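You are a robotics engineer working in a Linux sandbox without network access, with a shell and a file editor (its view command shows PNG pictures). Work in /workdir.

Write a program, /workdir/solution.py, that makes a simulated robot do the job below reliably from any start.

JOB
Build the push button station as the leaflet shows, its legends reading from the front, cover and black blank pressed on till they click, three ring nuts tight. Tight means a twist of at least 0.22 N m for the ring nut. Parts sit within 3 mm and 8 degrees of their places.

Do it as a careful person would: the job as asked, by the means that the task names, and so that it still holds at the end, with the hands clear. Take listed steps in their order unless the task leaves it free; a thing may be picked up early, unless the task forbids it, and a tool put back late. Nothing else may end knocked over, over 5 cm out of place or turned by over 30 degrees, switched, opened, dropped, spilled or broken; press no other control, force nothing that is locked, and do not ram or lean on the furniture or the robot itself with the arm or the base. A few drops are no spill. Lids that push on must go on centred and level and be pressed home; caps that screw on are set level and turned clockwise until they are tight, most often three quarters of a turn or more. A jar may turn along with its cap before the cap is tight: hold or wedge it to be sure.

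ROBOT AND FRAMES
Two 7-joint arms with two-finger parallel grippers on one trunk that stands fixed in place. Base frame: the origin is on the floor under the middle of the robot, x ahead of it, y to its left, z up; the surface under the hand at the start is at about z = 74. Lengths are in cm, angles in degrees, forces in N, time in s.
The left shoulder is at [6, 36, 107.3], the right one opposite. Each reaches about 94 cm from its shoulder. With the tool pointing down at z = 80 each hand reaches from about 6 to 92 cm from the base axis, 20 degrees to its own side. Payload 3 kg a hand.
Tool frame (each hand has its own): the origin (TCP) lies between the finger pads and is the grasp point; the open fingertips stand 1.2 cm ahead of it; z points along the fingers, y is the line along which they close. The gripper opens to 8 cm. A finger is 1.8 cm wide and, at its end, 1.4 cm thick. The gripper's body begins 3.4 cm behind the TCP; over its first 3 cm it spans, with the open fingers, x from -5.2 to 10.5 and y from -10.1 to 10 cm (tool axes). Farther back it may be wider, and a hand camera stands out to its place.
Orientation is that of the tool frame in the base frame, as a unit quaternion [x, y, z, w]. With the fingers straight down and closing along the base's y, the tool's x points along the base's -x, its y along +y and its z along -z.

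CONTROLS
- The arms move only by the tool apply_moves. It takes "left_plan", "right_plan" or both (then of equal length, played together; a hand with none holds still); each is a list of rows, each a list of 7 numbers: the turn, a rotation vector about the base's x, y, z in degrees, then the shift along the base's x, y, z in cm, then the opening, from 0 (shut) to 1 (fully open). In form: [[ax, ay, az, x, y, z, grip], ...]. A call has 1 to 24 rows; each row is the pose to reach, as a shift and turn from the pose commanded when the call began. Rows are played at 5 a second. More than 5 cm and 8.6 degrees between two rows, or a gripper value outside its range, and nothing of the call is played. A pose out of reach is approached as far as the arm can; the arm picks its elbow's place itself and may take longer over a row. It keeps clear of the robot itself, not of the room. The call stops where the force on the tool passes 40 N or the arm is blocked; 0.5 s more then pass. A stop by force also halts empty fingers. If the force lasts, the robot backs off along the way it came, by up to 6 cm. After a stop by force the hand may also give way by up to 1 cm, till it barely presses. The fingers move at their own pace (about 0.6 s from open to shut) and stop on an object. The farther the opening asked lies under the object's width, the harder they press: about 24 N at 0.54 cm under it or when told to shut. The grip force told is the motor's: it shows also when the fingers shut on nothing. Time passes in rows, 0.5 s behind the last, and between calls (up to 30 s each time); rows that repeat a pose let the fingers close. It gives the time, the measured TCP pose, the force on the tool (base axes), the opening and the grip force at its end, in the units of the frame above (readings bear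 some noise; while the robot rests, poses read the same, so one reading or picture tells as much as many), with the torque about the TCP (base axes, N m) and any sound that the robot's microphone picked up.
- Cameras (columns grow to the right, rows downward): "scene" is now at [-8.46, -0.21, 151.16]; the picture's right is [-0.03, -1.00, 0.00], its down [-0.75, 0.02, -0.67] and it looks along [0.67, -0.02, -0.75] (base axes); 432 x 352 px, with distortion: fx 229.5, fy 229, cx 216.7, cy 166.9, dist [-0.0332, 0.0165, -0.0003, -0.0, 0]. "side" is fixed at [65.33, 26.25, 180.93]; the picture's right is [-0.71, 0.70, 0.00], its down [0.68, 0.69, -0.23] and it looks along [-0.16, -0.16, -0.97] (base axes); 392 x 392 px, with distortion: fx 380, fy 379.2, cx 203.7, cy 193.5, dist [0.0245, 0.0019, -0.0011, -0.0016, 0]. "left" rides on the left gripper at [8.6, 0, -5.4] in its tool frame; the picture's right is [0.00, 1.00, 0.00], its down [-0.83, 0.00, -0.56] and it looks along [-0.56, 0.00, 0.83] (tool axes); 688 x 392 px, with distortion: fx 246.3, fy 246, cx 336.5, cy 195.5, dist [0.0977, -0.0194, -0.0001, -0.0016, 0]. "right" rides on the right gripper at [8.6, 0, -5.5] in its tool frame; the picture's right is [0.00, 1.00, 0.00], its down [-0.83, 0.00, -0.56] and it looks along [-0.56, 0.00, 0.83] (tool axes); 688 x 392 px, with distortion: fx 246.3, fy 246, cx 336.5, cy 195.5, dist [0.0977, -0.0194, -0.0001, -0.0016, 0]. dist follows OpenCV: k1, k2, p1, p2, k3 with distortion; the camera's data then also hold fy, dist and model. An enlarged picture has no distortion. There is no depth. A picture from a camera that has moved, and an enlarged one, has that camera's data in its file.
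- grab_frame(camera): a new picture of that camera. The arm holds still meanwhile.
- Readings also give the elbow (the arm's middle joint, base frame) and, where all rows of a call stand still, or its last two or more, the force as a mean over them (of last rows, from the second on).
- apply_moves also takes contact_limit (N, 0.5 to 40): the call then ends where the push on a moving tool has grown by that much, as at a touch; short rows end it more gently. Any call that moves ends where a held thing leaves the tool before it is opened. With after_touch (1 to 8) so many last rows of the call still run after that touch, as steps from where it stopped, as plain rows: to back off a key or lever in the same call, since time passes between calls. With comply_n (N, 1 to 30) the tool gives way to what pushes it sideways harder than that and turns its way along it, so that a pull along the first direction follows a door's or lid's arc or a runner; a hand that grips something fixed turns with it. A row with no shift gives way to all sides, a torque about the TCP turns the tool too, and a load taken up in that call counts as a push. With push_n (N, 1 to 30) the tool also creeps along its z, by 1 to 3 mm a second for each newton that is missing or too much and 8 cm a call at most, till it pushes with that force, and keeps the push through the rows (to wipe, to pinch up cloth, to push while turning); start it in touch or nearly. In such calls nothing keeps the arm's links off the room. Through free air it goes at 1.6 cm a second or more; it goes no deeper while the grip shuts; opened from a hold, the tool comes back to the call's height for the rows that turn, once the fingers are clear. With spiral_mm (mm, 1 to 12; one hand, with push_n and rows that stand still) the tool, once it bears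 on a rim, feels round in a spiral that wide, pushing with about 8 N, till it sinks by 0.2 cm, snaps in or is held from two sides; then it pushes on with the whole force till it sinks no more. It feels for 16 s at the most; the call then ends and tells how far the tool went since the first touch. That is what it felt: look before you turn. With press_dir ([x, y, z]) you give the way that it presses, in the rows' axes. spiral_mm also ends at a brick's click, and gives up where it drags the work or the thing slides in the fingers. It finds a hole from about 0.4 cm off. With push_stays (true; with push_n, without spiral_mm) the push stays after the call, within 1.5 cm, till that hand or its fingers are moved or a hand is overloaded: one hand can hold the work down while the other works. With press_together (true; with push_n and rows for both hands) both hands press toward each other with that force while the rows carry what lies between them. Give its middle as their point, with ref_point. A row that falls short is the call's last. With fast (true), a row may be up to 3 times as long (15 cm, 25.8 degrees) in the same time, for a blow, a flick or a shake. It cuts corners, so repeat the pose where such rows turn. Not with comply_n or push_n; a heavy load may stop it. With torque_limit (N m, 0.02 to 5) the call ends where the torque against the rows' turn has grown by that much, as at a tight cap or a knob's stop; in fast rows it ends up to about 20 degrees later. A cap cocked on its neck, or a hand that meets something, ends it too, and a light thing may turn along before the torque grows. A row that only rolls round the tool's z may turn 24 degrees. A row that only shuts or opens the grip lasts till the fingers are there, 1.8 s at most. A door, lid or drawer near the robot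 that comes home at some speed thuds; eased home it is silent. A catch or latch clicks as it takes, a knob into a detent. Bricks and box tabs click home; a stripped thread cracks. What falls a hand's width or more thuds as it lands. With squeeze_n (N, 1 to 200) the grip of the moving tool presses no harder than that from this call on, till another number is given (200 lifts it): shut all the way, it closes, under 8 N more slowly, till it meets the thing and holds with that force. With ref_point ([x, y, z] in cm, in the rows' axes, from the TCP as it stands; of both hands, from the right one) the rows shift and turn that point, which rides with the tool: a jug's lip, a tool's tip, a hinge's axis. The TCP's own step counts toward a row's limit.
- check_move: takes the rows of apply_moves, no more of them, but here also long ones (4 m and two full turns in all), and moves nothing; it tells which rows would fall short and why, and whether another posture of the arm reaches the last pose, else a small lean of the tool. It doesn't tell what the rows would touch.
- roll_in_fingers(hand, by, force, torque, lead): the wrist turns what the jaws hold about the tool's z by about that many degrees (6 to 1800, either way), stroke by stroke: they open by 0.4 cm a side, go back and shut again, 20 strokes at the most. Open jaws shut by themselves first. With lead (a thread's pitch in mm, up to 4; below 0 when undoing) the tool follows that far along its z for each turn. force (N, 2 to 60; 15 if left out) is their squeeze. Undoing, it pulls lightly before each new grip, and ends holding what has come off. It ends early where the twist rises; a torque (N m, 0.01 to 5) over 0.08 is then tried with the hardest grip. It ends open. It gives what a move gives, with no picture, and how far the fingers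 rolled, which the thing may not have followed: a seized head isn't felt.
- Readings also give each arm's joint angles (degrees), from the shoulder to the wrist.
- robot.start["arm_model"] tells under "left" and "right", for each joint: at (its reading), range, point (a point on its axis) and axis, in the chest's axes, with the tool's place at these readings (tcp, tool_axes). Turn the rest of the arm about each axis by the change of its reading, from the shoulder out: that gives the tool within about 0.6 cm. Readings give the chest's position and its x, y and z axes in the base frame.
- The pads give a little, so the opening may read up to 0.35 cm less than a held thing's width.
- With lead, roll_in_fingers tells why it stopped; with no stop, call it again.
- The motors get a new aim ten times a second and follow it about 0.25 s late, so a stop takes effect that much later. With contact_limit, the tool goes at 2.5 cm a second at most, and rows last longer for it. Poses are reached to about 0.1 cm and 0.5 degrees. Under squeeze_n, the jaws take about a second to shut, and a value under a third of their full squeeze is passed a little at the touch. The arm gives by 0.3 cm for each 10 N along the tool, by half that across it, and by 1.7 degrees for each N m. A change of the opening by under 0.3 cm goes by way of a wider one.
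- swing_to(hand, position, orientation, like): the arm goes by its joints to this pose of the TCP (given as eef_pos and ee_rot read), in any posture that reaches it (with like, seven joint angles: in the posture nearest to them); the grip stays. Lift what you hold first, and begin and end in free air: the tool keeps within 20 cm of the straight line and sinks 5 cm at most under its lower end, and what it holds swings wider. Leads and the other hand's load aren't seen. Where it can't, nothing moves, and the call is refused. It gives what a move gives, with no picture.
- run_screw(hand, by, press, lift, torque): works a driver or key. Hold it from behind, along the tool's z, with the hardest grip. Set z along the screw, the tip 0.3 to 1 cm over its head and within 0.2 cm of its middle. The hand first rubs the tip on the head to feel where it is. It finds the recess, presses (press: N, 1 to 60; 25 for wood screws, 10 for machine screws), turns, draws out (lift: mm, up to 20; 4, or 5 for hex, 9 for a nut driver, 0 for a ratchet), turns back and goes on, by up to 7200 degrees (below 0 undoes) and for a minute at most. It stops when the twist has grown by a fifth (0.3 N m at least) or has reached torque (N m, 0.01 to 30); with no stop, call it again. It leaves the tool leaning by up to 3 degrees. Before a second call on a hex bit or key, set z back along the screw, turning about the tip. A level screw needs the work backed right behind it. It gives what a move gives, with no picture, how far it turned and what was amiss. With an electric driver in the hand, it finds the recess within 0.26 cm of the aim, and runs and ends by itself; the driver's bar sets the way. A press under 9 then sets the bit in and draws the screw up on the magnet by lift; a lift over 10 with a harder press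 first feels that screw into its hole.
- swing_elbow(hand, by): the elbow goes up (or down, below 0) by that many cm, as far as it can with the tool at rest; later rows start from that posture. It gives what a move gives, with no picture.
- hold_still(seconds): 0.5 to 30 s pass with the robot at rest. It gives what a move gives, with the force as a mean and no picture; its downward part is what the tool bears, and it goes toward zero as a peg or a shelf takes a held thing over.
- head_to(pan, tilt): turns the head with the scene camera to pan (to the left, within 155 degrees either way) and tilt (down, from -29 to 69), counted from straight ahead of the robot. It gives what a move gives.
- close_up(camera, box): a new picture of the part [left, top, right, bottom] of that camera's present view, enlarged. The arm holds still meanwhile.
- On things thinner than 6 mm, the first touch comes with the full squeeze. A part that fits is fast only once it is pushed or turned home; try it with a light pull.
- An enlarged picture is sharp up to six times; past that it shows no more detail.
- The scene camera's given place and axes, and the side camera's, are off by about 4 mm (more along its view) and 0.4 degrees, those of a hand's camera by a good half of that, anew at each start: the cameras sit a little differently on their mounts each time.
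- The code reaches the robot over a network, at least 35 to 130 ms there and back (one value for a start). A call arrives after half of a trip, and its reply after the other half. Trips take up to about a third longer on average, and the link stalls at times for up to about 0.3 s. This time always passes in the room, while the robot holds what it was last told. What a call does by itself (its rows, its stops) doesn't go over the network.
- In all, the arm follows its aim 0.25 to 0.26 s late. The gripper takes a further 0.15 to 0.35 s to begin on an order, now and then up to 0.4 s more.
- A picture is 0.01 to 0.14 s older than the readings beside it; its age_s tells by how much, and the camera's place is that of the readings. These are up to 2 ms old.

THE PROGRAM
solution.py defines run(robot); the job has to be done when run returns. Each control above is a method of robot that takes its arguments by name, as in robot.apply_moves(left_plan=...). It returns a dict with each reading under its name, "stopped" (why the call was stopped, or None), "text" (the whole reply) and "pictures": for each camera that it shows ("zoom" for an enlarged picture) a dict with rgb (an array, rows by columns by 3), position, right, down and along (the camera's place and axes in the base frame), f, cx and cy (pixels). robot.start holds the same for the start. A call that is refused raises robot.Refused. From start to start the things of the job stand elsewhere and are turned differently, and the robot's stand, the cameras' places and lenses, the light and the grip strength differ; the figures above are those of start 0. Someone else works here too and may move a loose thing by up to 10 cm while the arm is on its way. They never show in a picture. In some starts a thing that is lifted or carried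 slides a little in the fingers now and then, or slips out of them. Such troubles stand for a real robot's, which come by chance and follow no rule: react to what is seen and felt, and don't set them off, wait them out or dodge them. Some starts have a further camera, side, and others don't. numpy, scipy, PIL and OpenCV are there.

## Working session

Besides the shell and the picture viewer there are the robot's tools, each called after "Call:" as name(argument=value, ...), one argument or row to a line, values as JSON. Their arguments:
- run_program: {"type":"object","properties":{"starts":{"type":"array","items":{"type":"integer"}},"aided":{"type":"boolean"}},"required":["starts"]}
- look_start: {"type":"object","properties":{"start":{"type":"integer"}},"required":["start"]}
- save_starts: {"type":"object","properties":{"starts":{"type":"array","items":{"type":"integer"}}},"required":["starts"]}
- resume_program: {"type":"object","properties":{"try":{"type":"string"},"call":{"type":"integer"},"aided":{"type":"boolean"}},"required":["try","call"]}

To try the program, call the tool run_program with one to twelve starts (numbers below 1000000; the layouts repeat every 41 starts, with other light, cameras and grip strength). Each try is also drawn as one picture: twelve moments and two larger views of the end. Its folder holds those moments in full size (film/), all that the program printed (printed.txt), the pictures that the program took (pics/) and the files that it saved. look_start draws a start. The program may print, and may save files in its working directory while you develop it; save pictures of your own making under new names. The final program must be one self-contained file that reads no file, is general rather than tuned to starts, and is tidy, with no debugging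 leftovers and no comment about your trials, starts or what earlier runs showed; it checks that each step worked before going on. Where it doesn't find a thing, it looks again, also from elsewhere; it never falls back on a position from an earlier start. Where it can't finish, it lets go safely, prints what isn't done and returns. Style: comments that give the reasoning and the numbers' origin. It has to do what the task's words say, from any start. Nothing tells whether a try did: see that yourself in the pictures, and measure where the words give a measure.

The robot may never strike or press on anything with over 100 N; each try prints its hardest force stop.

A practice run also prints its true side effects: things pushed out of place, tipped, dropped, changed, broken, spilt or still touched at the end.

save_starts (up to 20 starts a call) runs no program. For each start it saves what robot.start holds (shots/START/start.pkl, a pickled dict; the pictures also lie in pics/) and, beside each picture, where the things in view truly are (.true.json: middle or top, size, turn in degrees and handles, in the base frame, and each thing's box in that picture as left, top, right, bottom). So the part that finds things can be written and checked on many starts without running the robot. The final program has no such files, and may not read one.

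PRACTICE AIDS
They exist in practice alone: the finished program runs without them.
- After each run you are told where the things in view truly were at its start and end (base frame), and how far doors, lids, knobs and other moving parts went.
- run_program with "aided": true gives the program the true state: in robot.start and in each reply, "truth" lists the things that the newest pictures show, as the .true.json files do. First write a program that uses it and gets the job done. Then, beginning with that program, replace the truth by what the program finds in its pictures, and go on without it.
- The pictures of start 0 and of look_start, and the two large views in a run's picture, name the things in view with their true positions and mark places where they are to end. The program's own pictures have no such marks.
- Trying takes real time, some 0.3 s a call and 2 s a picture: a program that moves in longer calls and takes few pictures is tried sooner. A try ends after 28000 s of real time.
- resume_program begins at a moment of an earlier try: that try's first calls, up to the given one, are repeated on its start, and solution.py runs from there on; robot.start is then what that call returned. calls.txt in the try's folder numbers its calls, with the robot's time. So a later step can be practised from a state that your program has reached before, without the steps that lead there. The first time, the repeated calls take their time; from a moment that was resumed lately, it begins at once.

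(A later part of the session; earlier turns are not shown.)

```bash
cd /workdir; cat src/f_arm.py src/g_cell.py
```

```text
# ---------------------------------------------------------------- arms

class Setback(Exception):
    """A step did not work out: the hand is freed, and the part is looked for and tried again."""


def yaw_and_lean(T):
    """A tool's orientation as a turn about the vertical and the lean (a rotation vector) after it."""
    lean = unit(np.cross((0, 0, -1), T[..., :3, 2])) * tilt(T @ DOWN)[..., None]
    return heading(pose(turn=-lean) @ T @ DOWN), lean


def backed(T, by):
    """The tool's pose drawn back along its fingers."""
    return T @ pose((0, 0, -by))


class Arm:
    def __init__(self, robot, side):
        self.robot, self.side, self.reading = robot, side, robot.start
        self.sign = 1 if side == 'left' else -1
        self.shoulder = np.add(robot.start['chest position'], robot.start['arm_model'][side]['point'][0])
        self.rest = at(DOWN, self.shoulder + (23, 27 * self.sign, -2))      # out of the head camera's view
        self.opening = 8.0
        self.held, self.in_hand = None, None        # the part's name, and its pose in the tool frame
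        self.heard, self.lost = [], {}              # sounds; parts that slipped out, and where
        self.lens = robot.start['pictures'][side]
        self.mount = inv(self.tool) @ camera_pose(self.lens)
        self.correction = np.eye(4)                 # how the camera really sits on its mount

    @property
    def tool(self):
        return pose(self.reading[self.side + '_eef_pos'],
                    Rotation.from_quat(self.reading[self.side + '_ee_rot']).as_rotvec(degrees=True))

    @property
    def width(self):
        return self.reading[self.side + '_gripper_width']

    @property
    def twist(self):
        return self.reading[self.side + '_ft_torque'][2]

    def wrist(self, T):
        """The middle of the wrist: by the arm's model 20.7 cm behind the TCP, 8.8 cm toward the shoulder."""
        behind = backed(T, 20.7)[..., :3, 3]
        inward = unit((self.shoulder - behind) * (1, 1, 0))
        return behind + 8.8 * (pose(turn=yaw_and_lean(T)[1])[..., :3, :3] @ inward[..., None])[..., 0]

    def mid_yaw(self, T):
        """The yaw at which the last joint is in the middle of its range, 164 degrees from each end."""
        out = backed(T, 20.7)[..., :3, 3] - self.shoulder
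        return np.degrees(np.arctan2(out[..., 1], out[..., 0])) - 45 * self.sign

    def roll(self, T):
        return wrapped(yaw_and_lean(T)[0] - self.mid_yaw(T))

    def effort(self, T):
        """How awkward these poses are. The arm is straight at 71 cm from shoulder to wrist."""
        stretch, roll = norm(self.wrist(T) - self.shoulder, axis=-1), abs(self.roll(T))
        effort = np.maximum(abs(stretch - 47) - 15, 0) / 3 + (roll / 100) ** 3 + tilt(T @ DOWN) / 12
        return np.where((stretch > 70.5) | (stretch < 22) | (roll > 162), np.inf, effort)

    def route(self, *poses, step=4.4, turn=7.6):
        """Rows from the first pose through the others, turning the way that the last joint can."""
        keys = [np.r_[T[:3, 3], yaw_and_lean(T)[1], self.mid_yaw(T) + self.roll(T)] for T in poses]
        path = []
        for a, b in zip(keys, keys[1:]):
            d = b - a
            rows = int(np.ceil(max(norm(d[:3]) / step, (norm(d[3:6]) + abs(d[6])) / turn) - 1e-3))
            path += [pose(k[:3], k[3:6]) @ spin(k[6]) @ DOWN for k in np.linspace(a, b, rows + 1)[1:]]
        return path or [poses[-1]]

    def plan(self, path):
        tool = self.tool
        return {self.side + '_plan': [[*map(float, turn_between(tool, T)), *map(float, T[:3, 3] - tool[:3, 3]),
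                                       self.opening / 8] for T in path]}

    def can_follow(self, *poses):
        rows = self.route(self.tool, *poses, step=60, turn=80)
        try:
            return self.side + ' hand would fall short' not in self.robot.check_move(**self.plan(rows))
        except self.robot.Refused:
            return False

    def play(self, path, **options):
        """One call; true if it ran to its end."""
        self.reading = self.robot.apply_moves(**self.plan(path), **options)
        self.heard.append(str(self.reading.get('heard', '')))
        if self.held and self.width < HANDLING[SHAPES[self.held].kind].width - 0.8:
            name, self.held = self.held, None
            self.lost[name] = self.tool @ self.in_hand
            raise Setback(f'the {name} slipped out of the fingers')
        return not self.reading['stopped']

    def follow(self, path, **options):
        """Plays the path call by call, as long as the arm keeps up with it."""
        return all(np.less(gap(self.tool, path[k]), (4.95, 8.55)).all() and self.play(path[k:k + 24], **options)
                   for k in range(0, len(path), 24))

    def move(self, *poses, step=4.4, rest=1):
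        """A move through free air. Before a picture the arm needs about 4 rows to come to rest."""
        path = self.route(self.tool, *poses, step=step)
        self.follow(path + path[-1:] * rest)
        distance, angle = gap(self.tool, poses[-1])
        if distance > 1.2 or angle > 5:
            raise Setback(f'the {self.side} arm stopped {distance:.1f} cm and {angle:.0f} degrees short')

    def settle(self, goal, within=0.04):
        """Rows count from the pose last commanded, so asking again for what is missing takes up the error."""
        for _ in range(5):
            off = (goal - self.tool)[:3, 3]
            if norm(off * (1, 1, 0.5)) < within and gap(self.tool, goal)[1] < 0.7:
                break
            aim = nudged(self.tool, 0.7 * np.r_[off, turn_between(self.tool, goal)])
            self.play(self.route(self.tool, aim) + [aim])

    def feel(self, goal, step, limit):
        """Goes toward the goal till it meets something; gives the distance that is left."""
        self.follow(self.route(self.tool, goal, step=step), contact_limit=limit)
        return (goal[:3, 3] - self.tool[:3, 3]) @ self.tool[:3, 2]

    @property
    def joints(self):
        return np.array(self.reading[self.side + '_joint angles'])

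    def unwind(self):
        """Swings to the rest pose in a plain posture: rows alone can wind joints up to their ends."""
        x, y, _ = self.rest[:3, 3] - self.shoulder
        bearing = -self.sign * np.degrees(np.arctan2(y, x))
        self.reading = self.robot.swing_to(hand=self.side, position=[float(v) for v in self.rest[:3, 3]],
                                           orientation=[0, 1, 0, 0], like=[bearing, -25, 0, 140, 0, 65, bearing])

    def open(self, opening):
        self.held, self.opening = None, min(opening, 8.0)
        self.play([self.tool])

    def shut(self):
        self.opening = 0.0
        self.play([self.tool])

    def picture(self, points=None):
        """An undistorted picture of the whole view or, enlarged, of the part that holds these points."""
        size = np.array(self.lens['rgb'].shape[1::-1])
        middle, half = size / 2, size / 2
        if points is not None:
            local = apply(inv(self.tool @ self.mount), points)
            uv = (self.lens['cx'], self.lens['cy']) + self.lens['f'] * local[:, :2] / np.maximum(local[:, 2:], 1)
            half = half * np.clip(((np.ptp(uv, axis=0) + 50) / size).max(), 0.3, 1)
            middle = np.clip((uv.min(0) + uv.max(0)) / 2, half, size - half)
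        reply = self.robot.close_up(camera=self.side, box=[float(v) for v in (*(middle - half), *(middle + half))])
        view = View(reply['pictures']['zoom'], self.correction)
        view.tool = view.given @ inv(self.mount)
        view.hand = [(fingers(round(self.width, 1)), view.tool)]
        return view

# ---------------------------------------------------------------- what stands where

SEEN = 0.22         # least score of a sighting, and least share of its edges that a part shows
OVER_ALL = 84.0     # 2 cm over a standing operator, wherever someone may have put it


def best_fit(shape, T, views, likely, possible, axes=np.eye(4)):
    """Measures with the narrow spread; the wide one has to fit clearly better to be believed."""
    narrow = measure(shape, likely[0], views, likely[1], axes)
    wide = measure(shape, T, views, possible, axes)
    return wide if wide[1] > 1.1 * narrow[1] else narrow


class Cell:
    """Keeps the places of all things up to date, and the hands clear of them."""

    def __init__(self, robot):
        self.robot = robot
        self.arms = [Arm(robot, side) for side in ('left', 'right')]
        self.places = {}                    # poses of the leaflet, the box and the loose parts
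        self.built = ()                     # names of the parts in their seats
        self.clutter = np.zeros((0, 3))     # points on large things that are no part of the kit
        self.vacant = None                  # plan of the bare board
        self.head_error = np.zeros(3)       # by how much the head camera misplaces things

    def seat(self, name):
        return self.places['box'] @ SEATS[name]

    def things(self, *but):
        """(shape, pose) of all that is known and in no hand."""
        poses = {**self.places, **{name: self.seat(name) for name in self.built}}
        return [(SHAPES[name], T) for name, T in poses.items() if name not in (*but, *(arm.held for arm in self.arms))]

    def obstacles(self, *but):
        return np.concatenate([np.zeros((0, 3))] + [apply(T, shape.points) for shape, T in self.things(*but)])

    # ------------------------------------------------------------ keeping clear

    def clearance(self, arm, T, opening, points, floor=BOARD):
        """The least gap between the hand at T and the points or the bench."""
        local = apply(inv(T), points)
        near = np.r_[local[(abs(local - (0, 0, -12)) < (15, 15, 20)).all(1)], [(0, 0, 99)]]
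        wrist = arm.wrist(T)
        body = min(HAND.distance(near).min(), HAND.lowest(T) - BOARD,
                   min(norm(points - wrist, axis=1).min(initial=99), wrist[2] - BOARD) - 7)
        tips = fingers(round(opening, 1))
        return min(body - 0.3, tips.distance(near).min(), 5 * (tips.lowest(T) - floor) + 0.3)

    def crowding(self, arm, T, opening, points, floor=BOARD):
        """A price for working at T. The clutter's size is a guess, so it forbids nothing."""
        room = self.clearance(arm, T, opening, points, floor)
        if room < 0.05:
            return np.inf
        return 4 * max(1.2 - room, 0) + 3 * np.clip(1 - self.clearance(arm, T, opening, self.clutter, 0), 0, 4)

    def travel(self, arm, goal):
        """Up, across and down, as low as is safe, so that a part that slips doesn't fall far."""
        if tilt(arm.tool @ DOWN) > 40 > tilt(goal @ DOWN) and not arm.held and norm((goal - arm.tool)[:2, 3]) > 1:
            # The wrist comes out of a steep lean best at the spot where it went into it.
            self.travel(arm, at(spin(yaw_and_lean(arm.tool)[0]) @ DOWN, (*arm.tool[:2, 3], OVER_ALL + 4)))
        start, points = arm.tool, np.r_[self.obstacles(), self.clutter]
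        load = [(SHAPES[arm.held], arm.in_hand)] if arm.held else []

        def room(T):
            carried = [shape.distance(apply(inv(T @ grip), points)).min(initial=99) for shape, grip in load]
            return min([self.clearance(arm, T, max(arm.opening, arm.width), points, 0)] + carried)

        def over(T, rise, back):
            low = min(shape.lowest(T @ grip) for shape, grip in load + [(HAND, np.eye(4)), (fingers(8), np.eye(4))])
            inward = unit((arm.shoulder - T[:3, 3]) * (1, 1, 0))
            return pose(back * inward + (0, 0, max(OVER_ALL + rise - low, 0))) @ T

        enough, ways = min(2, room(start), room(goal)) - 0.1, []
        for rise, back in sorted(((r, b) for r in range(0, 22, 3) for b in (0, 7, 14)), key=sum):
            via = over(start, rise, back), over(goal, rise, back)
            path = arm.route(start, *via, goal, step=2.5, turn=12)
            ways.append((min(map(room, path)), via))
            if ways[-1][0] > enough:
                break
        arm.move(*max(ways, key=lambda way: way[0])[1], goal, rest=4)

    def park(self, arm):
        if gap(arm.tool, arm.rest)[0] > 5:
            self.travel(arm, arm.rest)
        if abs(arm.joints[[2, 4]]).max() > 45:
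            arm.unwind()

    def reaches(self, arm, *poses):
        """Whether the arm can go through these poses. Only one arm is over the bench at a time."""
        self.park(self.arms[arm is self.arms[0]])
        return arm.can_follow(*poses)

    # ------------------------------------------------------------ the head camera

    def head_view(self):
        """The bench, put together from three enlargements, with both arms out of the way."""
        for arm in self.arms:
            self.park(arm)
        self.robot.head_to(pan=-3, tilt=52)
        self.robot.hold_still(seconds=0.5)
        size = np.array(self.robot.start['pictures']['scene']['rgb'].shape[1::-1])

        def enlarged(low, high):
            return self.robot.close_up(camera='scene', box=[float(v) for v in (*low, *high)])['pictures']['zoom']

        wide, tiles = enlarged((0, 0), size), []
        for y in (30, -8, -46):
            uv = View(wide).project([(50, y, BOARD), (50, y - 30, BOARD)])
            half = size / size[0] * norm(uv[1] - uv[0])
            middle = np.clip(uv[0], half, size - half)
            tiles.append(enlarged(middle - half, middle + half))
        view = View(stitched(wide, tiles))
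        view.camera = pose(-self.head_error) @ view.camera
        return view

    def survey(self):
        """Looks for all that has no known place, large things first: what is found masks the rest."""
        view = self.head_view()
        for name in sorted(SHAPES, key=lambda name: -SHAPES[name].radius):
            if name not in (*self.places, *self.built):
                shape = station_shape(self.built) if name == 'box' else SHAPES[name]
                found = sight(shape, view, self.things() if 'box' in self.places else [], tries=7)
                if found and found[0][0] > 0.6 * SEEN:
                    self.places[name] = found[0][1]
        self.vacant = ndimage.binary_erosion(ndimage.gaussian_filter(view.plan(view.paints['board'], BOARD), 1) > 0.5,
                                             iterations=3)
        # A column over the bench may be filled as far up as the picture shows no bench behind it.
        filled = (1 - view.paints['ground']) * (1 - view.paints['metal']) * (1 - view.paints['white']) > 0.5
        filled &= ~ndimage.binary_dilation(view.covered(self.things()), iterations=6)
        filled = cv2.morphologyEx(filled.astype(np.uint8), cv2.MORPH_CLOSE, np.ones((5, 5)))
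        filled = cv2.morphologyEx(filled, cv2.MORPH_OPEN, np.ones((21, 21))) * view.bench
        levels = np.arange(TABLE + 1, TABLE + 16, 2)
        columns = np.cumprod([view.plan(filled, z) > 0.5 for z in levels], axis=0)[:, ::4, ::4]
        level, i, j = np.nonzero(columns)
        self.clutter = np.c_[PLAN[::4, ::4][i, j], levels[level]]

    # ------------------------------------------------------------ the hand cameras

    def go_and_face(self, arms, point, distance, yaw=0, lean=0):
        """Aims a hand camera at the point, from as near to this yaw and lean as can be; gives the arm."""
        yaws, leans = np.reshape(np.meshgrid(range(-180, 180, 20), (-30, -15, 0, 15, 30)), (2, -1))
        turned = spin(yaws) @ pose(turn=np.outer(leans, (0, 1, 0))) @ DOWN
        wish = abs(wrapped(yaws - yaw)) / 20 + abs(leans - lean) / 6
        options, points = [], self.obstacles()
        for rank, arm in enumerate(arms):
            poses = at(turned, point - turned[:, :3, :3] @ apply(arm.mount, (0, 0, distance)))
            options += [(cost + 4 * rank, arm, T) for cost, T in zip(wish + arm.effort(poses), poses) if cost < np.inf]
        options = [(cost + self.crowding(arm, backed(T, -1), 8, points), arm, T) for cost, arm, T in cheapest(options, 30)]
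        for _, arm, T in cheapest(options, 8):
            if self.reaches(arm, T):
                self.travel(arm, T)
                return arm
        raise Setback(f'no hand can look at {np.round(point)}')

    def handiest(self, *points):
        """The arms, that one first which best reaches all these points."""
        poses = pose(np.array(points) + (0, 0, 4))
        return sorted(self.arms, key=lambda arm: abs(norm(arm.wrist(poses @ DOWN) - arm.shoulder, axis=1) - 44).max()
                      + 3 * (gap(arm.tool, arm.rest)[0] < 5))

    def locate(self, name, arms=None):
        """Finds a thing with a hand camera: around its last place, else after a new survey."""
        shape = station_shape(self.built) if name == 'box' else SHAPES[name]
        for yaw in (0, 70, -70):
            if name not in self.places:
                self.survey()
            if name in self.places:
                point = apply(self.places[name], shape.middle)
                goal = self.places.get('box', self.places[name]) @ SEATS.get(name, np.eye(4))
                arm = self.go_and_face(arms or self.handiest(point, goal[:3, 3]), point, 19 + shape.radius / 2, yaw)
                view = arm.picture()
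                others = self.things(name, *self.built * (name == 'box'))
                view.blockers = view.hand + others
                found = sight(shape, view, view.blockers, point, 14)
                found.sort(key=lambda f: norm(apply(f[1], shape.middle) - point) / 50 - f[0])
                if found and found[0][0] > SEEN:
                    self.places[name] = found[0][1]
                    return arm, view
                del self.places[name]
        raise Setback(f'the {name} is not to be seen')

    def calibrate(self, arm):
        """Finds how the camera sits on its mount: the box has to be at one place in all views."""
        views = [self.locate('box', [arm])[1]]
        box = self.places['box']
        for yaw, lean in ((-80, 0), (0, 30), (80, 0)):
            self.go_and_face([arm], apply(box, BOX.middle), 20, yaw, lean)
            views.append(arm.picture(apply(box, BOX.corners)))
            views[-1].blockers = views[-1].hand + self.things('box')

        def places(x, view):
            return nudged(box, (x[0], x[1], 0, 0, 0, x[2])), view.given @ pose(x[3:6], x[6:])

        # The mount's spread is the one that the robot's description gives.
        x, quality = align(BOX, views, places, (0.3, 0.3, 0.5, 0.25, 0.25, 0.45, 0.3, 0.3, 0.3))
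        if quality < 2 * SEEN:
            raise Setback(f'the views of the {arm.side} camera disagree')
        self.places['box'], arm.correction = places(x, views[0])[0], pose(x[3:6], x[6:])

    def see_station(self, view, *blockers):
        """Measures the station anew, as it slides at a touch; false if it is not about where it was."""
        shape = station_shape(self.built)
        view.blockers = view.hand + list(blockers) + self.things('box', *self.built)
        T, quality = measure(shape, self.places['box'], [view], (0.25, 0.25, 0.03, 0.01, 0.01, 1.5))
        if quality > 1.5 * SEEN:
            self.places['box'] = at(T, (*T[:2, 3], BOARD))
        return quality > 1.5 * SEEN


def cheapest(options, count):
    return sorted((option for option in options if option[0] < np.inf), key=lambda option: option[0])[:count]
```

```bash
cd /workdir; cat src/h_job.py src/z_dev.py; cat build.py lg.sh
```

```text
# ---------------------------------------------------------------- the job

Plan = namedtuple('Plan', 'arm grasp goal turn')        # turn: in the seat; None for a stop on the way

LEAD = 0.15         # of the barrel's thread, per turn
TIGHT = 0.32        # 0.22 is asked for; at about 0.47 the nut forces the fingers open


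class Job(Cell):
    def __init__(self, robot):
        super().__init__(robot)
        self.missed = []            # tool poses at which a grasp has failed

    def prepare(self):
        self.survey()
        surveyed = self.places.get('box')
        for arm in self.arms:
            self.persist(self.calibrate, arm)
        if surveyed is not None and gap(surveyed, self.places['box'])[0] < 3:
            self.head_error = (surveyed - self.places['box'])[:3, 3] * (1, 1, 0)
            self.clutter -= self.head_error
            for name in self.places.keys() - {'box'}:
                self.places[name] = pose(-self.head_error) @ self.places[name]

    def persist(self, step, subject, tries=6):
        for left in reversed(range(tries)):
            try:
                return step(subject)
            except Setback as setback:
                print('Setback:', setback)
                self.free_hands()
                if not left:
                    raise

    def free_hands(self):
        """Takes a held part back to where it lay, and draws the hands back."""
        for arm in self.arms:
            if arm.held:
                with suppress(Setback):
                    self.put_down(arm, self.places[arm.held])
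            while arm.lost:
                name, T = arm.lost.popitem()
                self.places[name] = at(upright(T), (*T[:2, 3], BOARD))
            if not arm.opening:
                arm.open(arm.width + 1)
            if fingers(8).lowest(arm.tool) < OVER_ALL:
                arm.follow(arm.route(arm.tool, raised(backed(arm.tool, 3), 3), step=1), contact_limit=15)

    def fit(self, name):
        """Brings a part to its seat, by way of the board if no one grasp suits both places."""
        for _ in range(3):
            looker, view = self.locate(name)
            plan = self.choose(name, looker)
            self.pick(name, plan, view)
            if plan.turn is not None:
                self.insert(name, plan)
                return self.check(name, plan.arm)
            self.put_down(plan.arm, plan.goal)
        raise Setback(f'the {name} gets no nearer to its seat')

    # ------------------------------------------------------------ planning

    def choose(self, name, looker):
        """The arm, grasp and goal that cost least and that the robot says it can reach."""
        shape, T = SHAPES[name], self.places[name]
        how, (holds, prices) = HANDLING[shape.kind], grasps(shape.kind)
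        points, floor = self.obstacles(name), min(shape.lowest(T), BOARD)
        picks = {}
        for arm in self.arms:
            picks[arm] = prices + np.maximum(arm.effort(T @ holds), arm.effort(backed(T @ holds, 5))) + (arm is not looker)
            for k in np.flatnonzero(picks[arm] < np.inf):
                picks[arm][k] += self.crowding(arm, T @ holds[k], how.width + 1.2, points, floor)
                picks[arm][k] += 5 * sum(np.less(gap(T @ holds[k], miss), (1.5, 10)).all() for miss in self.missed)

        def best(goals, costs, height):
            options = []
            for arm in self.arms:
                usable = np.flatnonzero(picks[arm] < np.inf)
                total = picks[arm][usable, None] + costs[usable] + arm.effort(raised(goals @ holds[usable, None], 3))
                options += [(total[k, j], arm, usable[k], j) for k, j in np.argwhere(total < np.inf)]
            options = [(cost + self.crowding(arm, raised(goals[j] @ holds[k], height), how.width + 1, points), arm, k, j)
                       for cost, arm, k, j in cheapest(options, 1500 if len(goals) > how.turns else 100)]
            for _, arm, k, j in cheapest(options, 15):
                pick, place = T @ holds[k], goals[j] @ holds[k]
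                if self.reaches(arm, raised(pick, 7), pick, raised(pick, 7), raised(place, how.hover), place):
                    return arm, holds[k], goals[j], j
            return None

        # At the seat the grasp is nearly straight, and the camera best looks across the box.
        turns = spin(np.arange(how.turns) * 360 / how.turns)
        seats = self.seat(name) @ turns
        at_seat = np.where(tilt(holds @ DOWN) < 31, 0, np.inf)[:, None] + 1.5 * abs((turns @ holds[:, None])[..., 1, 0])
        if found := best(seats, at_seat, how.stop + 0.3):
            return Plan(*found[:3], turns[found[3]])
        stops, costs = self.stops(name, points)
        onward = [(arm.effort(stops @ holds[:, None]).T + prices + (at_seat + arm.effort(seats @ holds[:, None])).min(1))
                  .min(1) for arm in self.arms]
        if len(stops) and (found := best(stops, np.tile(costs + np.min(onward, axis=0), (len(holds), 1)), 0.3)):
            return Plan(*found[:3], None)
        del self.places[name]
        raise Setback(f'found no way to take the {name}')

    def stops(self, name, points):
        """Poses on the bare board in which the part can be set down, and a price for each."""
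        shape = SHAPES[name]
        spots = PLAN[::6, ::6][self.vacant[::6, ::6]]
        poses = (pose(np.c_[spots, np.full(len(spots), BOARD)])[:, None] @ spin(np.arange(0, 360, 30))).reshape(-1, 4, 4)
        foot = apply(poses, shape.points[::len(shape.points) // 40 + 1])
        room = spatial.cKDTree(points[:, :2]).query(foot[..., :2])[0].min(1)
        costs = norm(poses[:, :2, 3] - self.places[name][:2, 3], axis=1) / 20 + np.maximum(6 - room, 0)
        poses, costs = (a[on_plan(self.vacant, foot).all(1) & (room > 2.5)] for a in (poses, costs))
        poses, costs = (a[np.argsort(costs)[:300]] for a in (poses, costs))
        if shape.kind == 'operator':
            # Let go at 10 degrees it falls onto its foot: it tips over only at about 30.
            tips = pose(turn=[(0, 0, 0), (10, 0, 0), (-10, 0, 0), (0, 10, 0), (0, -10, 0)])
            poses, costs = (poses[:, None] @ tips).reshape(-1, 4, 4), np.add.outer(costs, (0, 2, 2, 2, 2)).ravel()
        return pose(np.outer(BOARD - shape.lowest(poses), (0, 0, 1))) @ poses, costs

    # ------------------------------------------------------------ taking and putting down

    def pick(self, name, plan, first_view):
        arm, shape, T = plan.arm, SHAPES[name], self.places[name]
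        width = HANDLING[shape.kind].width
        arm.opening = width + 1.2
        self.travel(arm, backed(T @ plan.grasp, 6.5))
        view = arm.picture(apply(T, shape.corners))
        view.blockers = view.hand + self.things(name)
        if measure(shape, T, [view], (0.3, 0.3, 0.3, 3, 3, 4))[1] < SEEN:
            raise Setback(f'the {name} is no longer where it was')
        # Most likely it stands level, on the table, on the board or on rails.
        levels = np.array([TABLE, BOARD, BOARD + RAILS.get(shape.kind, 0)])
        level = at(upright(T), (*T[:2, 3], levels[abs(levels - T[2, 3]).argmin()]))
        T, _ = best_fit(shape, T, [first_view, view], (level, (0.3, 0.3, 0.005, 0.01, 0.01, 4)), (0.3, 0.3, 0.3, 4, 4, 4))
        self.places[name], tool = T, T @ plan.grasp
        self.missed.append(tool)
        arm.move(backed(tool, 3.5))
        if arm.feel(tool, 0.4, 4) > 0.25:
            raise Setback(f'a finger met something on the way to the {name}')
        arm.settle(tool, 0.08)
        arm.shut()
        if not -0.4 < arm.width - width < 0.25:
            raise Setback(f'the fingers shut to {arm.width:.1f} cm on the {name}')
        arm.held, arm.in_hand = name, inv(arm.tool) @ T
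        arm.in_hand[1, 3] = inv(plan.grasp)[1, 3]          # the fingers centre it
        self.missed.pop()
        arm.move(raised(arm.tool, 3), step=1)

    def see_held(self, arm, view):
        """Measures the part in the fingers. It can slide along the pads and turn about their axis."""
        shape, T = SHAPES[arm.held], view.tool @ arm.in_hand
        view.blockers = view.hand + self.things()
        turn = 2.5 if shape.kind == 'operator' else 0.5         # a round barrel has no flats to line it up
        T, quality = best_fit(shape, T, [view], (T, (0.1, 0.04, 0.015, 0.2, 0.2, turn)), (0.5, 0.05, 0.4, 1, 8, turn), view.tool)
        if quality < SEEN:
            raise Setback(f'the {arm.held} has slipped in the fingers')
        arm.in_hand = inv(view.tool) @ T
        return shape, T

    def put_down(self, arm, goal):
        name = arm.held
        self.travel(arm, raised(goal @ inv(arm.in_hand), 3))
        arm.feel(raised(goal @ inv(arm.in_hand), -1.2), 0.25, 3)
        T = arm.tool @ arm.in_hand
        self.places[name] = upright(T) if tilt(T) < 20 else T
        self.let_go(arm, 0.6)

    def let_go(self, arm, by):
        arm.open(arm.width + 0.1 + 2 * by)
        arm.follow(arm.route(arm.tool, backed(arm.tool, 3.5), step=0.7))
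        arm.move(backed(arm.tool, 3), rest=3)

    # ------------------------------------------------------------ fitting

    def aim(self, name, plan):
        """The tool's pose with the part in its seat. Both are measured in one picture, so its errors cancel."""
        arm, kind = plan.arm, SHAPES[name].kind
        # The cover would hide the box, so it is looked at from beside it.
        offset = pose((-7 * (kind == 'cover'), 0, HANDLING[kind].hover))
        for _ in range(4):
            hover = self.seat(name) @ offset @ plan.turn @ inv(arm.in_hand)
            self.travel(arm, hover)
            view = arm.picture(np.r_[apply(arm.tool @ arm.in_hand, SHAPES[name].corners), apply(self.seat(name), SHAPES[name].corners)])
            held = self.see_held(arm, view)
            if not self.see_station(view, held):
                self.locate('box', [arm])
            elif gap(hover, self.seat(name) @ offset @ plan.turn @ inv(arm.in_hand))[0] < 1:
                break
        else:
            raise Setback('the station is not to be seen from over it')
        seat = self.seat(name)
        if kind in ('plate', 'nut'):
            # An operator has 0.13 cm of play, twice that of the part that goes over its barrel.
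            operator = name.replace(kind, 'operator')
            view.blockers = view.hand + [held] + self.things(operator)
            T, quality = measure(SHAPES[operator], self.seat(operator), [view], (0.08, 0.08, 0.02, 0.3, 0.3, 0.01))
            if quality > SEEN:
                seat = pose((apply(T, (0, 0, 5.8)) - self.seat(operator)[:3, 3]) * (1, 1, 0)) @ seat
        return seat @ plan.turn @ inv(arm.in_hand)

    def lower(self, arm, goal, how):
        """Feels the part down into its close fit, with a spiral if it catches on the rim."""
        arm.move(at(goal, (*goal[:2, 3], arm.tool[2, 3])))
        if arm.feel(raised(goal, how.entry + 0.3), 0.4, 4) > 0.3:
            return False
        arm.settle(raised(goal, how.entry + 0.3), 0.03)
        bottom = raised(goal, how.stop - 0.15)
        arm.feel(bottom, 0.12, 4)
        if arm.tool[2, 3] - bottom[2, 3] > 0.55:
            arm.play([arm.tool] * 2, push_n=6, spiral_mm=2, press_dir=[0, 0, -1])
        return arm.tool[2, 3] - bottom[2, 3] < 0.55

    def insert(self, name, plan):
        arm, kind = plan.arm, SHAPES[name].kind
        how = HANDLING[kind]
        for _ in range(3):
            goal = self.aim(name, plan)
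            if self.lower(arm, goal, how):
                break
            arm.move(raised(arm.tool, how.entry + 1.5), step=0.8)
        else:
            raise Setback(f'the {name} does not go in')
        self.places[name] = goal @ arm.in_hand
        if kind in ('cover', 'blank'):
            arm.heard.clear()
            arm.play([arm.tool] * 10, push_n=22)
        if kind == 'nut':
            self.screw(arm)
        self.let_go(arm, 0.35)

    def screw(self, arm):
        """Turns the nut down in strokes, taking it anew by other flats, and then tightens it."""
        name, nut, turned = arm.held, upright(arm.tool @ arm.in_hand), 0
        seated = self.seat(name)[2, 3]

        def wound(T, angle):
            """T turned clockwise about the barrel, and lowered by the thread's lead."""
            sink = min(LEAD * angle / 360, max(nut[2, 3] - seated, 0))
            return raised(nut @ spin(-angle) @ inv(nut) @ T, -sink)

        while True:
            start, stroke = arm.tool, min(arm.roll(arm.tool) + 145, 225)
            idle = arm.twist
            ran = stroke < 20 or arm.play([wound(start, a) for a in np.linspace(0, stroke, int(stroke / 10) + 2)[1:]],
                                          torque_limit=0.1)
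            angle = arm.roll(start) - arm.roll(arm.tool)
            nut, turned = wound(nut, angle), turned + angle
            if not ran:
                break
            if turned > 2000:
                raise Setback(f'the {name} does not take the thread')
            # Back by whole flats of 45 degrees; the fingers open past the corners.
            back = 45 * min((145 - arm.roll(arm.tool)) // 45, 5)
            grip = at(spin(yaw_and_lean(arm.tool)[0]) @ DOWN, nut[:3, 3] + (0, 0, 1.38))
            arm.open(4.8)
            arm.play([grip @ spin(-a) for a in np.linspace(0, back, 12)] + [grip @ spin(-back)])
            arm.settle(grip @ spin(-back), 0.06)
            arm.shut()
            arm.held, arm.in_hand = name, inv(arm.tool) @ nut
        for _ in range(12):
            if arm.twist - idle > TIGHT:
                return
            arm.play([wound(arm.tool, 3)] * 3)
        raise Setback(f'the {name} does not get tight')

    def check(self, name, arm):
        """Looks whether the part sits in its seat. One view tells depth badly, so doubt calls for more."""
        shape, views = SHAPES[name], []
        turn = 20 if shape is NUT else 3
        for yaw in (None, 70, -70):
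            if views:
                self.go_and_face([arm], self.seat(name)[:3, 3], 16, yaw_and_lean(views[0].tool)[0] + yaw)
            views.append(arm.picture(apply(self.seat(name), shape.corners * (1, 1, 1) + 5 * unit(shape.corners * (1, 1, 0)))))
            if not self.see_station(views[-1]):
                raise Setback('the station is not where it was')
            views[-1].blockers = views[-1].hand + self.things(name)
            seated = at(upright(self.places[name]), self.seat(name)[:3, 3])
            T, quality = best_fit(shape, seated, views, (seated, (0.1, 0.1, 0.05, 0.5, 0.5, turn)), (0.2, 0.2, 0.6, 6, 6, turn))
            if quality > 1.5 * SEEN and gap(T, seated)[0] < 0.25 and tilt(T) < 4:
                del self.places[name]
                self.built += (name,)
                return
        self.places[name] = T
        raise Setback(f'the {name} does not sit in its seat')


def run(robot):
    job = Job(robot)
    try:
        job.prepare()
        for name in SEATS:
            job.persist(job.fit, name)
    except (Setback, robot.Refused) as reason:
        print('Gave up:', reason)
    for arm in job.arms:
        with suppress(Setback, robot.Refused):
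            job.park(arm)
    missing = [name for name in SEATS if name not in job.built]
    print('Not done: ' + ', '.join(missing) if missing else 'The station is built.')

# ================================================================ development harness (not in the final file)
import pickle as _pk, time as _tm, sys as _sys, traceback as _tb, os as _os
np.set_printoptions(precision=2, suppress=True, linewidth=200)
_LOG = None; _S = dict(calls=0, t=0, views=0, truth=[], t0=0, fits=0)
def _log(*a): print(f"[{_S['calls']} {_S['t']:.0f}s]", *a, file=_LOG, flush=True)
def _p(T): return f"{T[:3,3]} h{heading(T):.1f} t{tilt(T):.1f}"
def _tp(T): y, l = yaw_and_lean(T); return f"{T[:3,3]} y{y:.1f} l{norm(l):.1f}"
class _Robot:
    def __init__(s, r): s._r = r; s.start = r.start; s.Refused = r.Refused
    def __getattr__(s, n):
        f = getattr(s._r, n)
        def g(**k):
            _S['calls'] += 1
            try: r = f(**k)
            except s.Refused as e:
                _log('REFUSED', n, str(e)[:300]); raise
            _S['t'] = r.get('t', _S['t'])
            if r.get('truth'): _S['truth'] = r['truth']
            if n == 'check_move' and 'every row' not in r['text']: _log('  check', r['text'][:200])
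            if n == 'swing_to': _log('  swing', k['hand'], r[k['hand'] + '_joint angles'], r['stopped'])
            if n == 'apply_moves':
                h = 'left' if 'left_plan' in k else 'right'
                o = {a: b for a, b in k.items() if not a.endswith('_plan')}
                T = pose(r[h + '_eef_pos'], Rotation.from_quat(r[h + '_ee_rot']).as_rotvec(degrees=True))
                ex = {a: b for a, b in r.items() if not a.startswith(('left', 'right', 'chest', 'head', 'stopped')) and a not in ('t', 'text', 'pictures', 'truth')}
                who = [f.name for f in _tb.extract_stack()[-6:-1] if f.name not in ('play', 'follow', '<genexpr>', 'w', 'g')][-2:]
                _log(' ', '.'.join(who), h[0], len(k[h + '_plan']), o or '', _tp(T), 'F', r[h + '_wrist_force'], 'Tz', r[h + '_ft_torque'][2], 'w', r[h + '_gripper_width'], ('J ' + str([round(j) for j in r[h + '_joint angles']])) if 'travel' in who else '',
                     ('STOP ' + r['stopped'][11:].replace('the force on the tool changed by as much as was asked','contact').split('; the commanded')[0][:130]) if r['stopped'] else '', str(ex)[:200] if ex else '')
            return r
        return g
_view_init = View.__init__
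def _vi(self, picture, correction=np.eye(4)):
    _view_init(self, picture, correction); _S['views'] += 1; self.n = _S['views']; self.picture = picture; self.truth = _S['truth']
View.__init__ = _vi
def _name(shape):
    return next((n for n, s in SHAPES.items() if s is shape), 'station')
def _true(shape, T):
    c = apply(T, shape.middle); key = {'nut': 'ring nut', 'blank': 'blank', 'box': 'station box', 'cover': 'station cover'}.get(shape.kind, _name(shape).split()[0] + (' b' if shape.kind == 'operator' else ' l'))
    ts = [t for t in _S['truth'] if key in t['name'] and 'centre' in t]
    if not ts: return ''
    t = min(ts, key=lambda t: norm(np.array(t['centre']) - c))
    if shape.kind == 'box': c = apply(T, (0, 1, 1.9))
    return f"err {c - t['centre']} true y{t.get('yaw')} t{t.get('tilt')}"
def _save(view):
    if not getattr(view, 'saved', 0):
        view.saved = 1; cv2.imwrite(f'v{view.n:03d}.png', view.rgb[..., ::-1])
def _dump(what, shape, views, **k):
    _S['fits'] += 1
    for v in views: _save(v)
    def ref(s): return ('fingers', round(-2 * s.prisms[1].outline[:, 1].max(), 1)) if s.kind == 'hand' else _name(s)
    rec = dict(k, what=what, i=_S['fits'], shape=_name(shape), built=_JOB.built, views=[dict(n=v.n, pic={a: b for a, b in v.picture.items() if a != 'rgb'}, camera=v.camera, tool=getattr(v, 'tool', None), blockers=[(ref(s), T) for s, T in v.blockers]) for v in views])
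    if 'known' in rec: rec['known'] = [(ref(s), T) for s, T in rec['known']]
    _pk.dump(rec, _REC); _REC.flush()
    return _S['fits']
_measure, _sight, _align = measure, sight, align
def measure(shape, T, views, spread, axes=np.eye(4)):
    R, q = _measure(shape, T, views, spread, axes)
    if not _S.get('quiet'):
        i = _dump('measure', shape, views, T=T, spread=spread, axes=axes, R=R, q=q)
        d = inv(axes)[:3, :3]
        _log(f"  fit#{i} {_tb.extract_stack()[-2].name} {_name(shape)} v{[v.n for v in views]} q{q:.2f} d{d @ (apply(R, shape.middle) - apply(T, shape.middle))} r{d @ turn_between(T, R)} -> {_p(R)}", _true(shape, R))
    return R, q
def sight(shape, view, known=(), near=None, within=None, tries=5):
    _S['quiet'] = 1; f = _sight(shape, view, known, near, within, tries); _S['quiet'] = 0
    i = _dump('sight', shape, [view], known=list(known), near=near, within=within, found=f, R=f[0][1] if f else None)
    _log(f"  sight#{i} {_name(shape)} v{view.n}", [round(float(s), 2) for s, _ in f], (_p(f[0][1]) + ' ' + _true(shape, f[0][1])) if f else '')
    return f
def align(shape, views, places, spread, **k):
    x, q = _align(shape, views, places, spread, **k)
    if len(spread) > 6:
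        for v in views: _save(v)
        _log('  calib', [v.n for v in views], x, f'q{q:.2f}')
    return x, q
def _wrap(cls, n):
    f = getattr(cls, n)
    def w(self, *a, **k):
        _log(n.upper(), *[x if isinstance(x, str) else x.side if isinstance(x, Arm) else '' for x in a], f"(wall {_tm.time() - _S['t0']:.0f})")
        if n == 'fit':
            _pk.dump(dict(places=self.places, built=self.built, clutter=self.clutter, vacant=self.vacant, head_error=self.head_error, arms=[(a_.correction, a_.opening, a_.mount, {**a_.lens, 'rgb': a_.lens['rgb'][..., :0]}) for a_ in self.arms]), open(f"state{_S['calls']}.pkl", 'wb'))
        try: r = f(self, *a, **k)
        except Setback as e:
            if not getattr(e, 'logged', 0): e.logged = 1; _log('SETBACK', type(e).__name__, e)
            raise
        if n == 'choose': _log('  plan', r.arm.side, 'pick', _tp(self.places[a[0]] @ r.grasp), 'place', _tp(r.goal @ r.grasp), 'FINAL' if r.turn is not None else 'STOPOVER')
        return r
    setattr(cls, n, w)
for _n in ('survey', 'calibrate', 'fit', 'locate', 'choose', 'pick', 'insert', 'put_down', 'screw', 'check', 'free_hands'): _wrap(Job, _n)
_pic = Arm.picture
def _picture(self, points=None):
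    v = _pic(self, points); d = gap(v.tool, self.tool)
    if d[0] > 0.025: _log(f'  picture v{v.n} tool differs', (v.tool - self.tool)[:3, 3], f'{d[1]:.2f}')
    return v
Arm.picture = _picture
_job_init = Job.__init__
def _ji(self, robot):
    global _JOB
    _job_init(self, robot); _JOB = self
    if RESUME:
        st = _pk.loads(RESUME)
        for a_, (a_.correction, a_.opening, a_.mount, a_.lens) in zip(self.arms, st.pop('arms')): pass
        self.__dict__.update(st); self.prepare = lambda: None
    fit = self.fit
    def fit2(name):
        if name in self.built: return
        if UNTIL and list(SEATS).index(name) >= UNTIL: raise KeyboardInterrupt
        return fit(name)
    self.fit = fit2
Job.__init__ = _ji
_run = run
def run(robot):
    global _LOG, _REC
    _LOG = open('log.txt', 'w'); _REC = open('fits.pkl', 'wb'); _S['t0'] = _tm.time()
    if RESUME:
        robot.start.setdefault('pictures', {}); robot.start.update({k: v for k, v in _pk.loads(START).items() if k not in robot.start})
        robot.start['pictures'] = _pk.loads(START)['pictures']
    try: _run(_Robot(robot))
    except KeyboardInterrupt: print('stopped as asked')
    except Exception: _log(_tb.format_exc()); print(_tb.format_exc()[-600:])
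    _log('END', f"wall {_tm.time() - _S['t0']:.0f}"); print('t', _S['t'], 'wall', round(_tm.time() - _S['t0']))
"""build.py [final] | [until=N] [resume=path]"""
import sys,glob,pickle
a=dict(x.split('=') if '=' in x else (x,1) for x in sys.argv[1:])
src='\n'.join(open(f).read().rstrip('\n')+'\n' for f in sorted(glob.glob('/workdir/src/[a-y]_*.py')))
if 'final' not in a:
    res=st=None
    if 'resume' in a:
        res=open(a['resume'],'rb').read()
        s=pickle.load(open('/workdir/shots/0/start.pkl','rb'))
        st=pickle.dumps(dict(arm_model=s['arm_model'],pictures={k:{**v,'rgb':v['rgb'][...,:0]} for k,v in s['pictures'].items()}))
    src+=f"\nUNTIL={int(a.get('until',0))}\nRESUME={res!r}\nSTART={st!r}\n"+open('/workdir/src/z_dev.py').read()
open('/workdir/solution.py','w').write(src)
compile(src,'solution.py','exec'); print(len(src.splitlines()),'lines')
#!/bin/bash
# lg.sh run 'from pattern' [n] : part of a log
f=$(ls -d /workdir/runs/$1*| head -1)/log.txt; [ -d /workdir/runs/$1 ] && f=/workdir/runs/$1/log.txt
awk -v p="$2" '$0~p{s=1} s' $f | sed 's/  */ /g; s/, /,/g; s/{.contact_limit.: /{c/' | cut -c1-${W:-200} | head -${3:-50}
```

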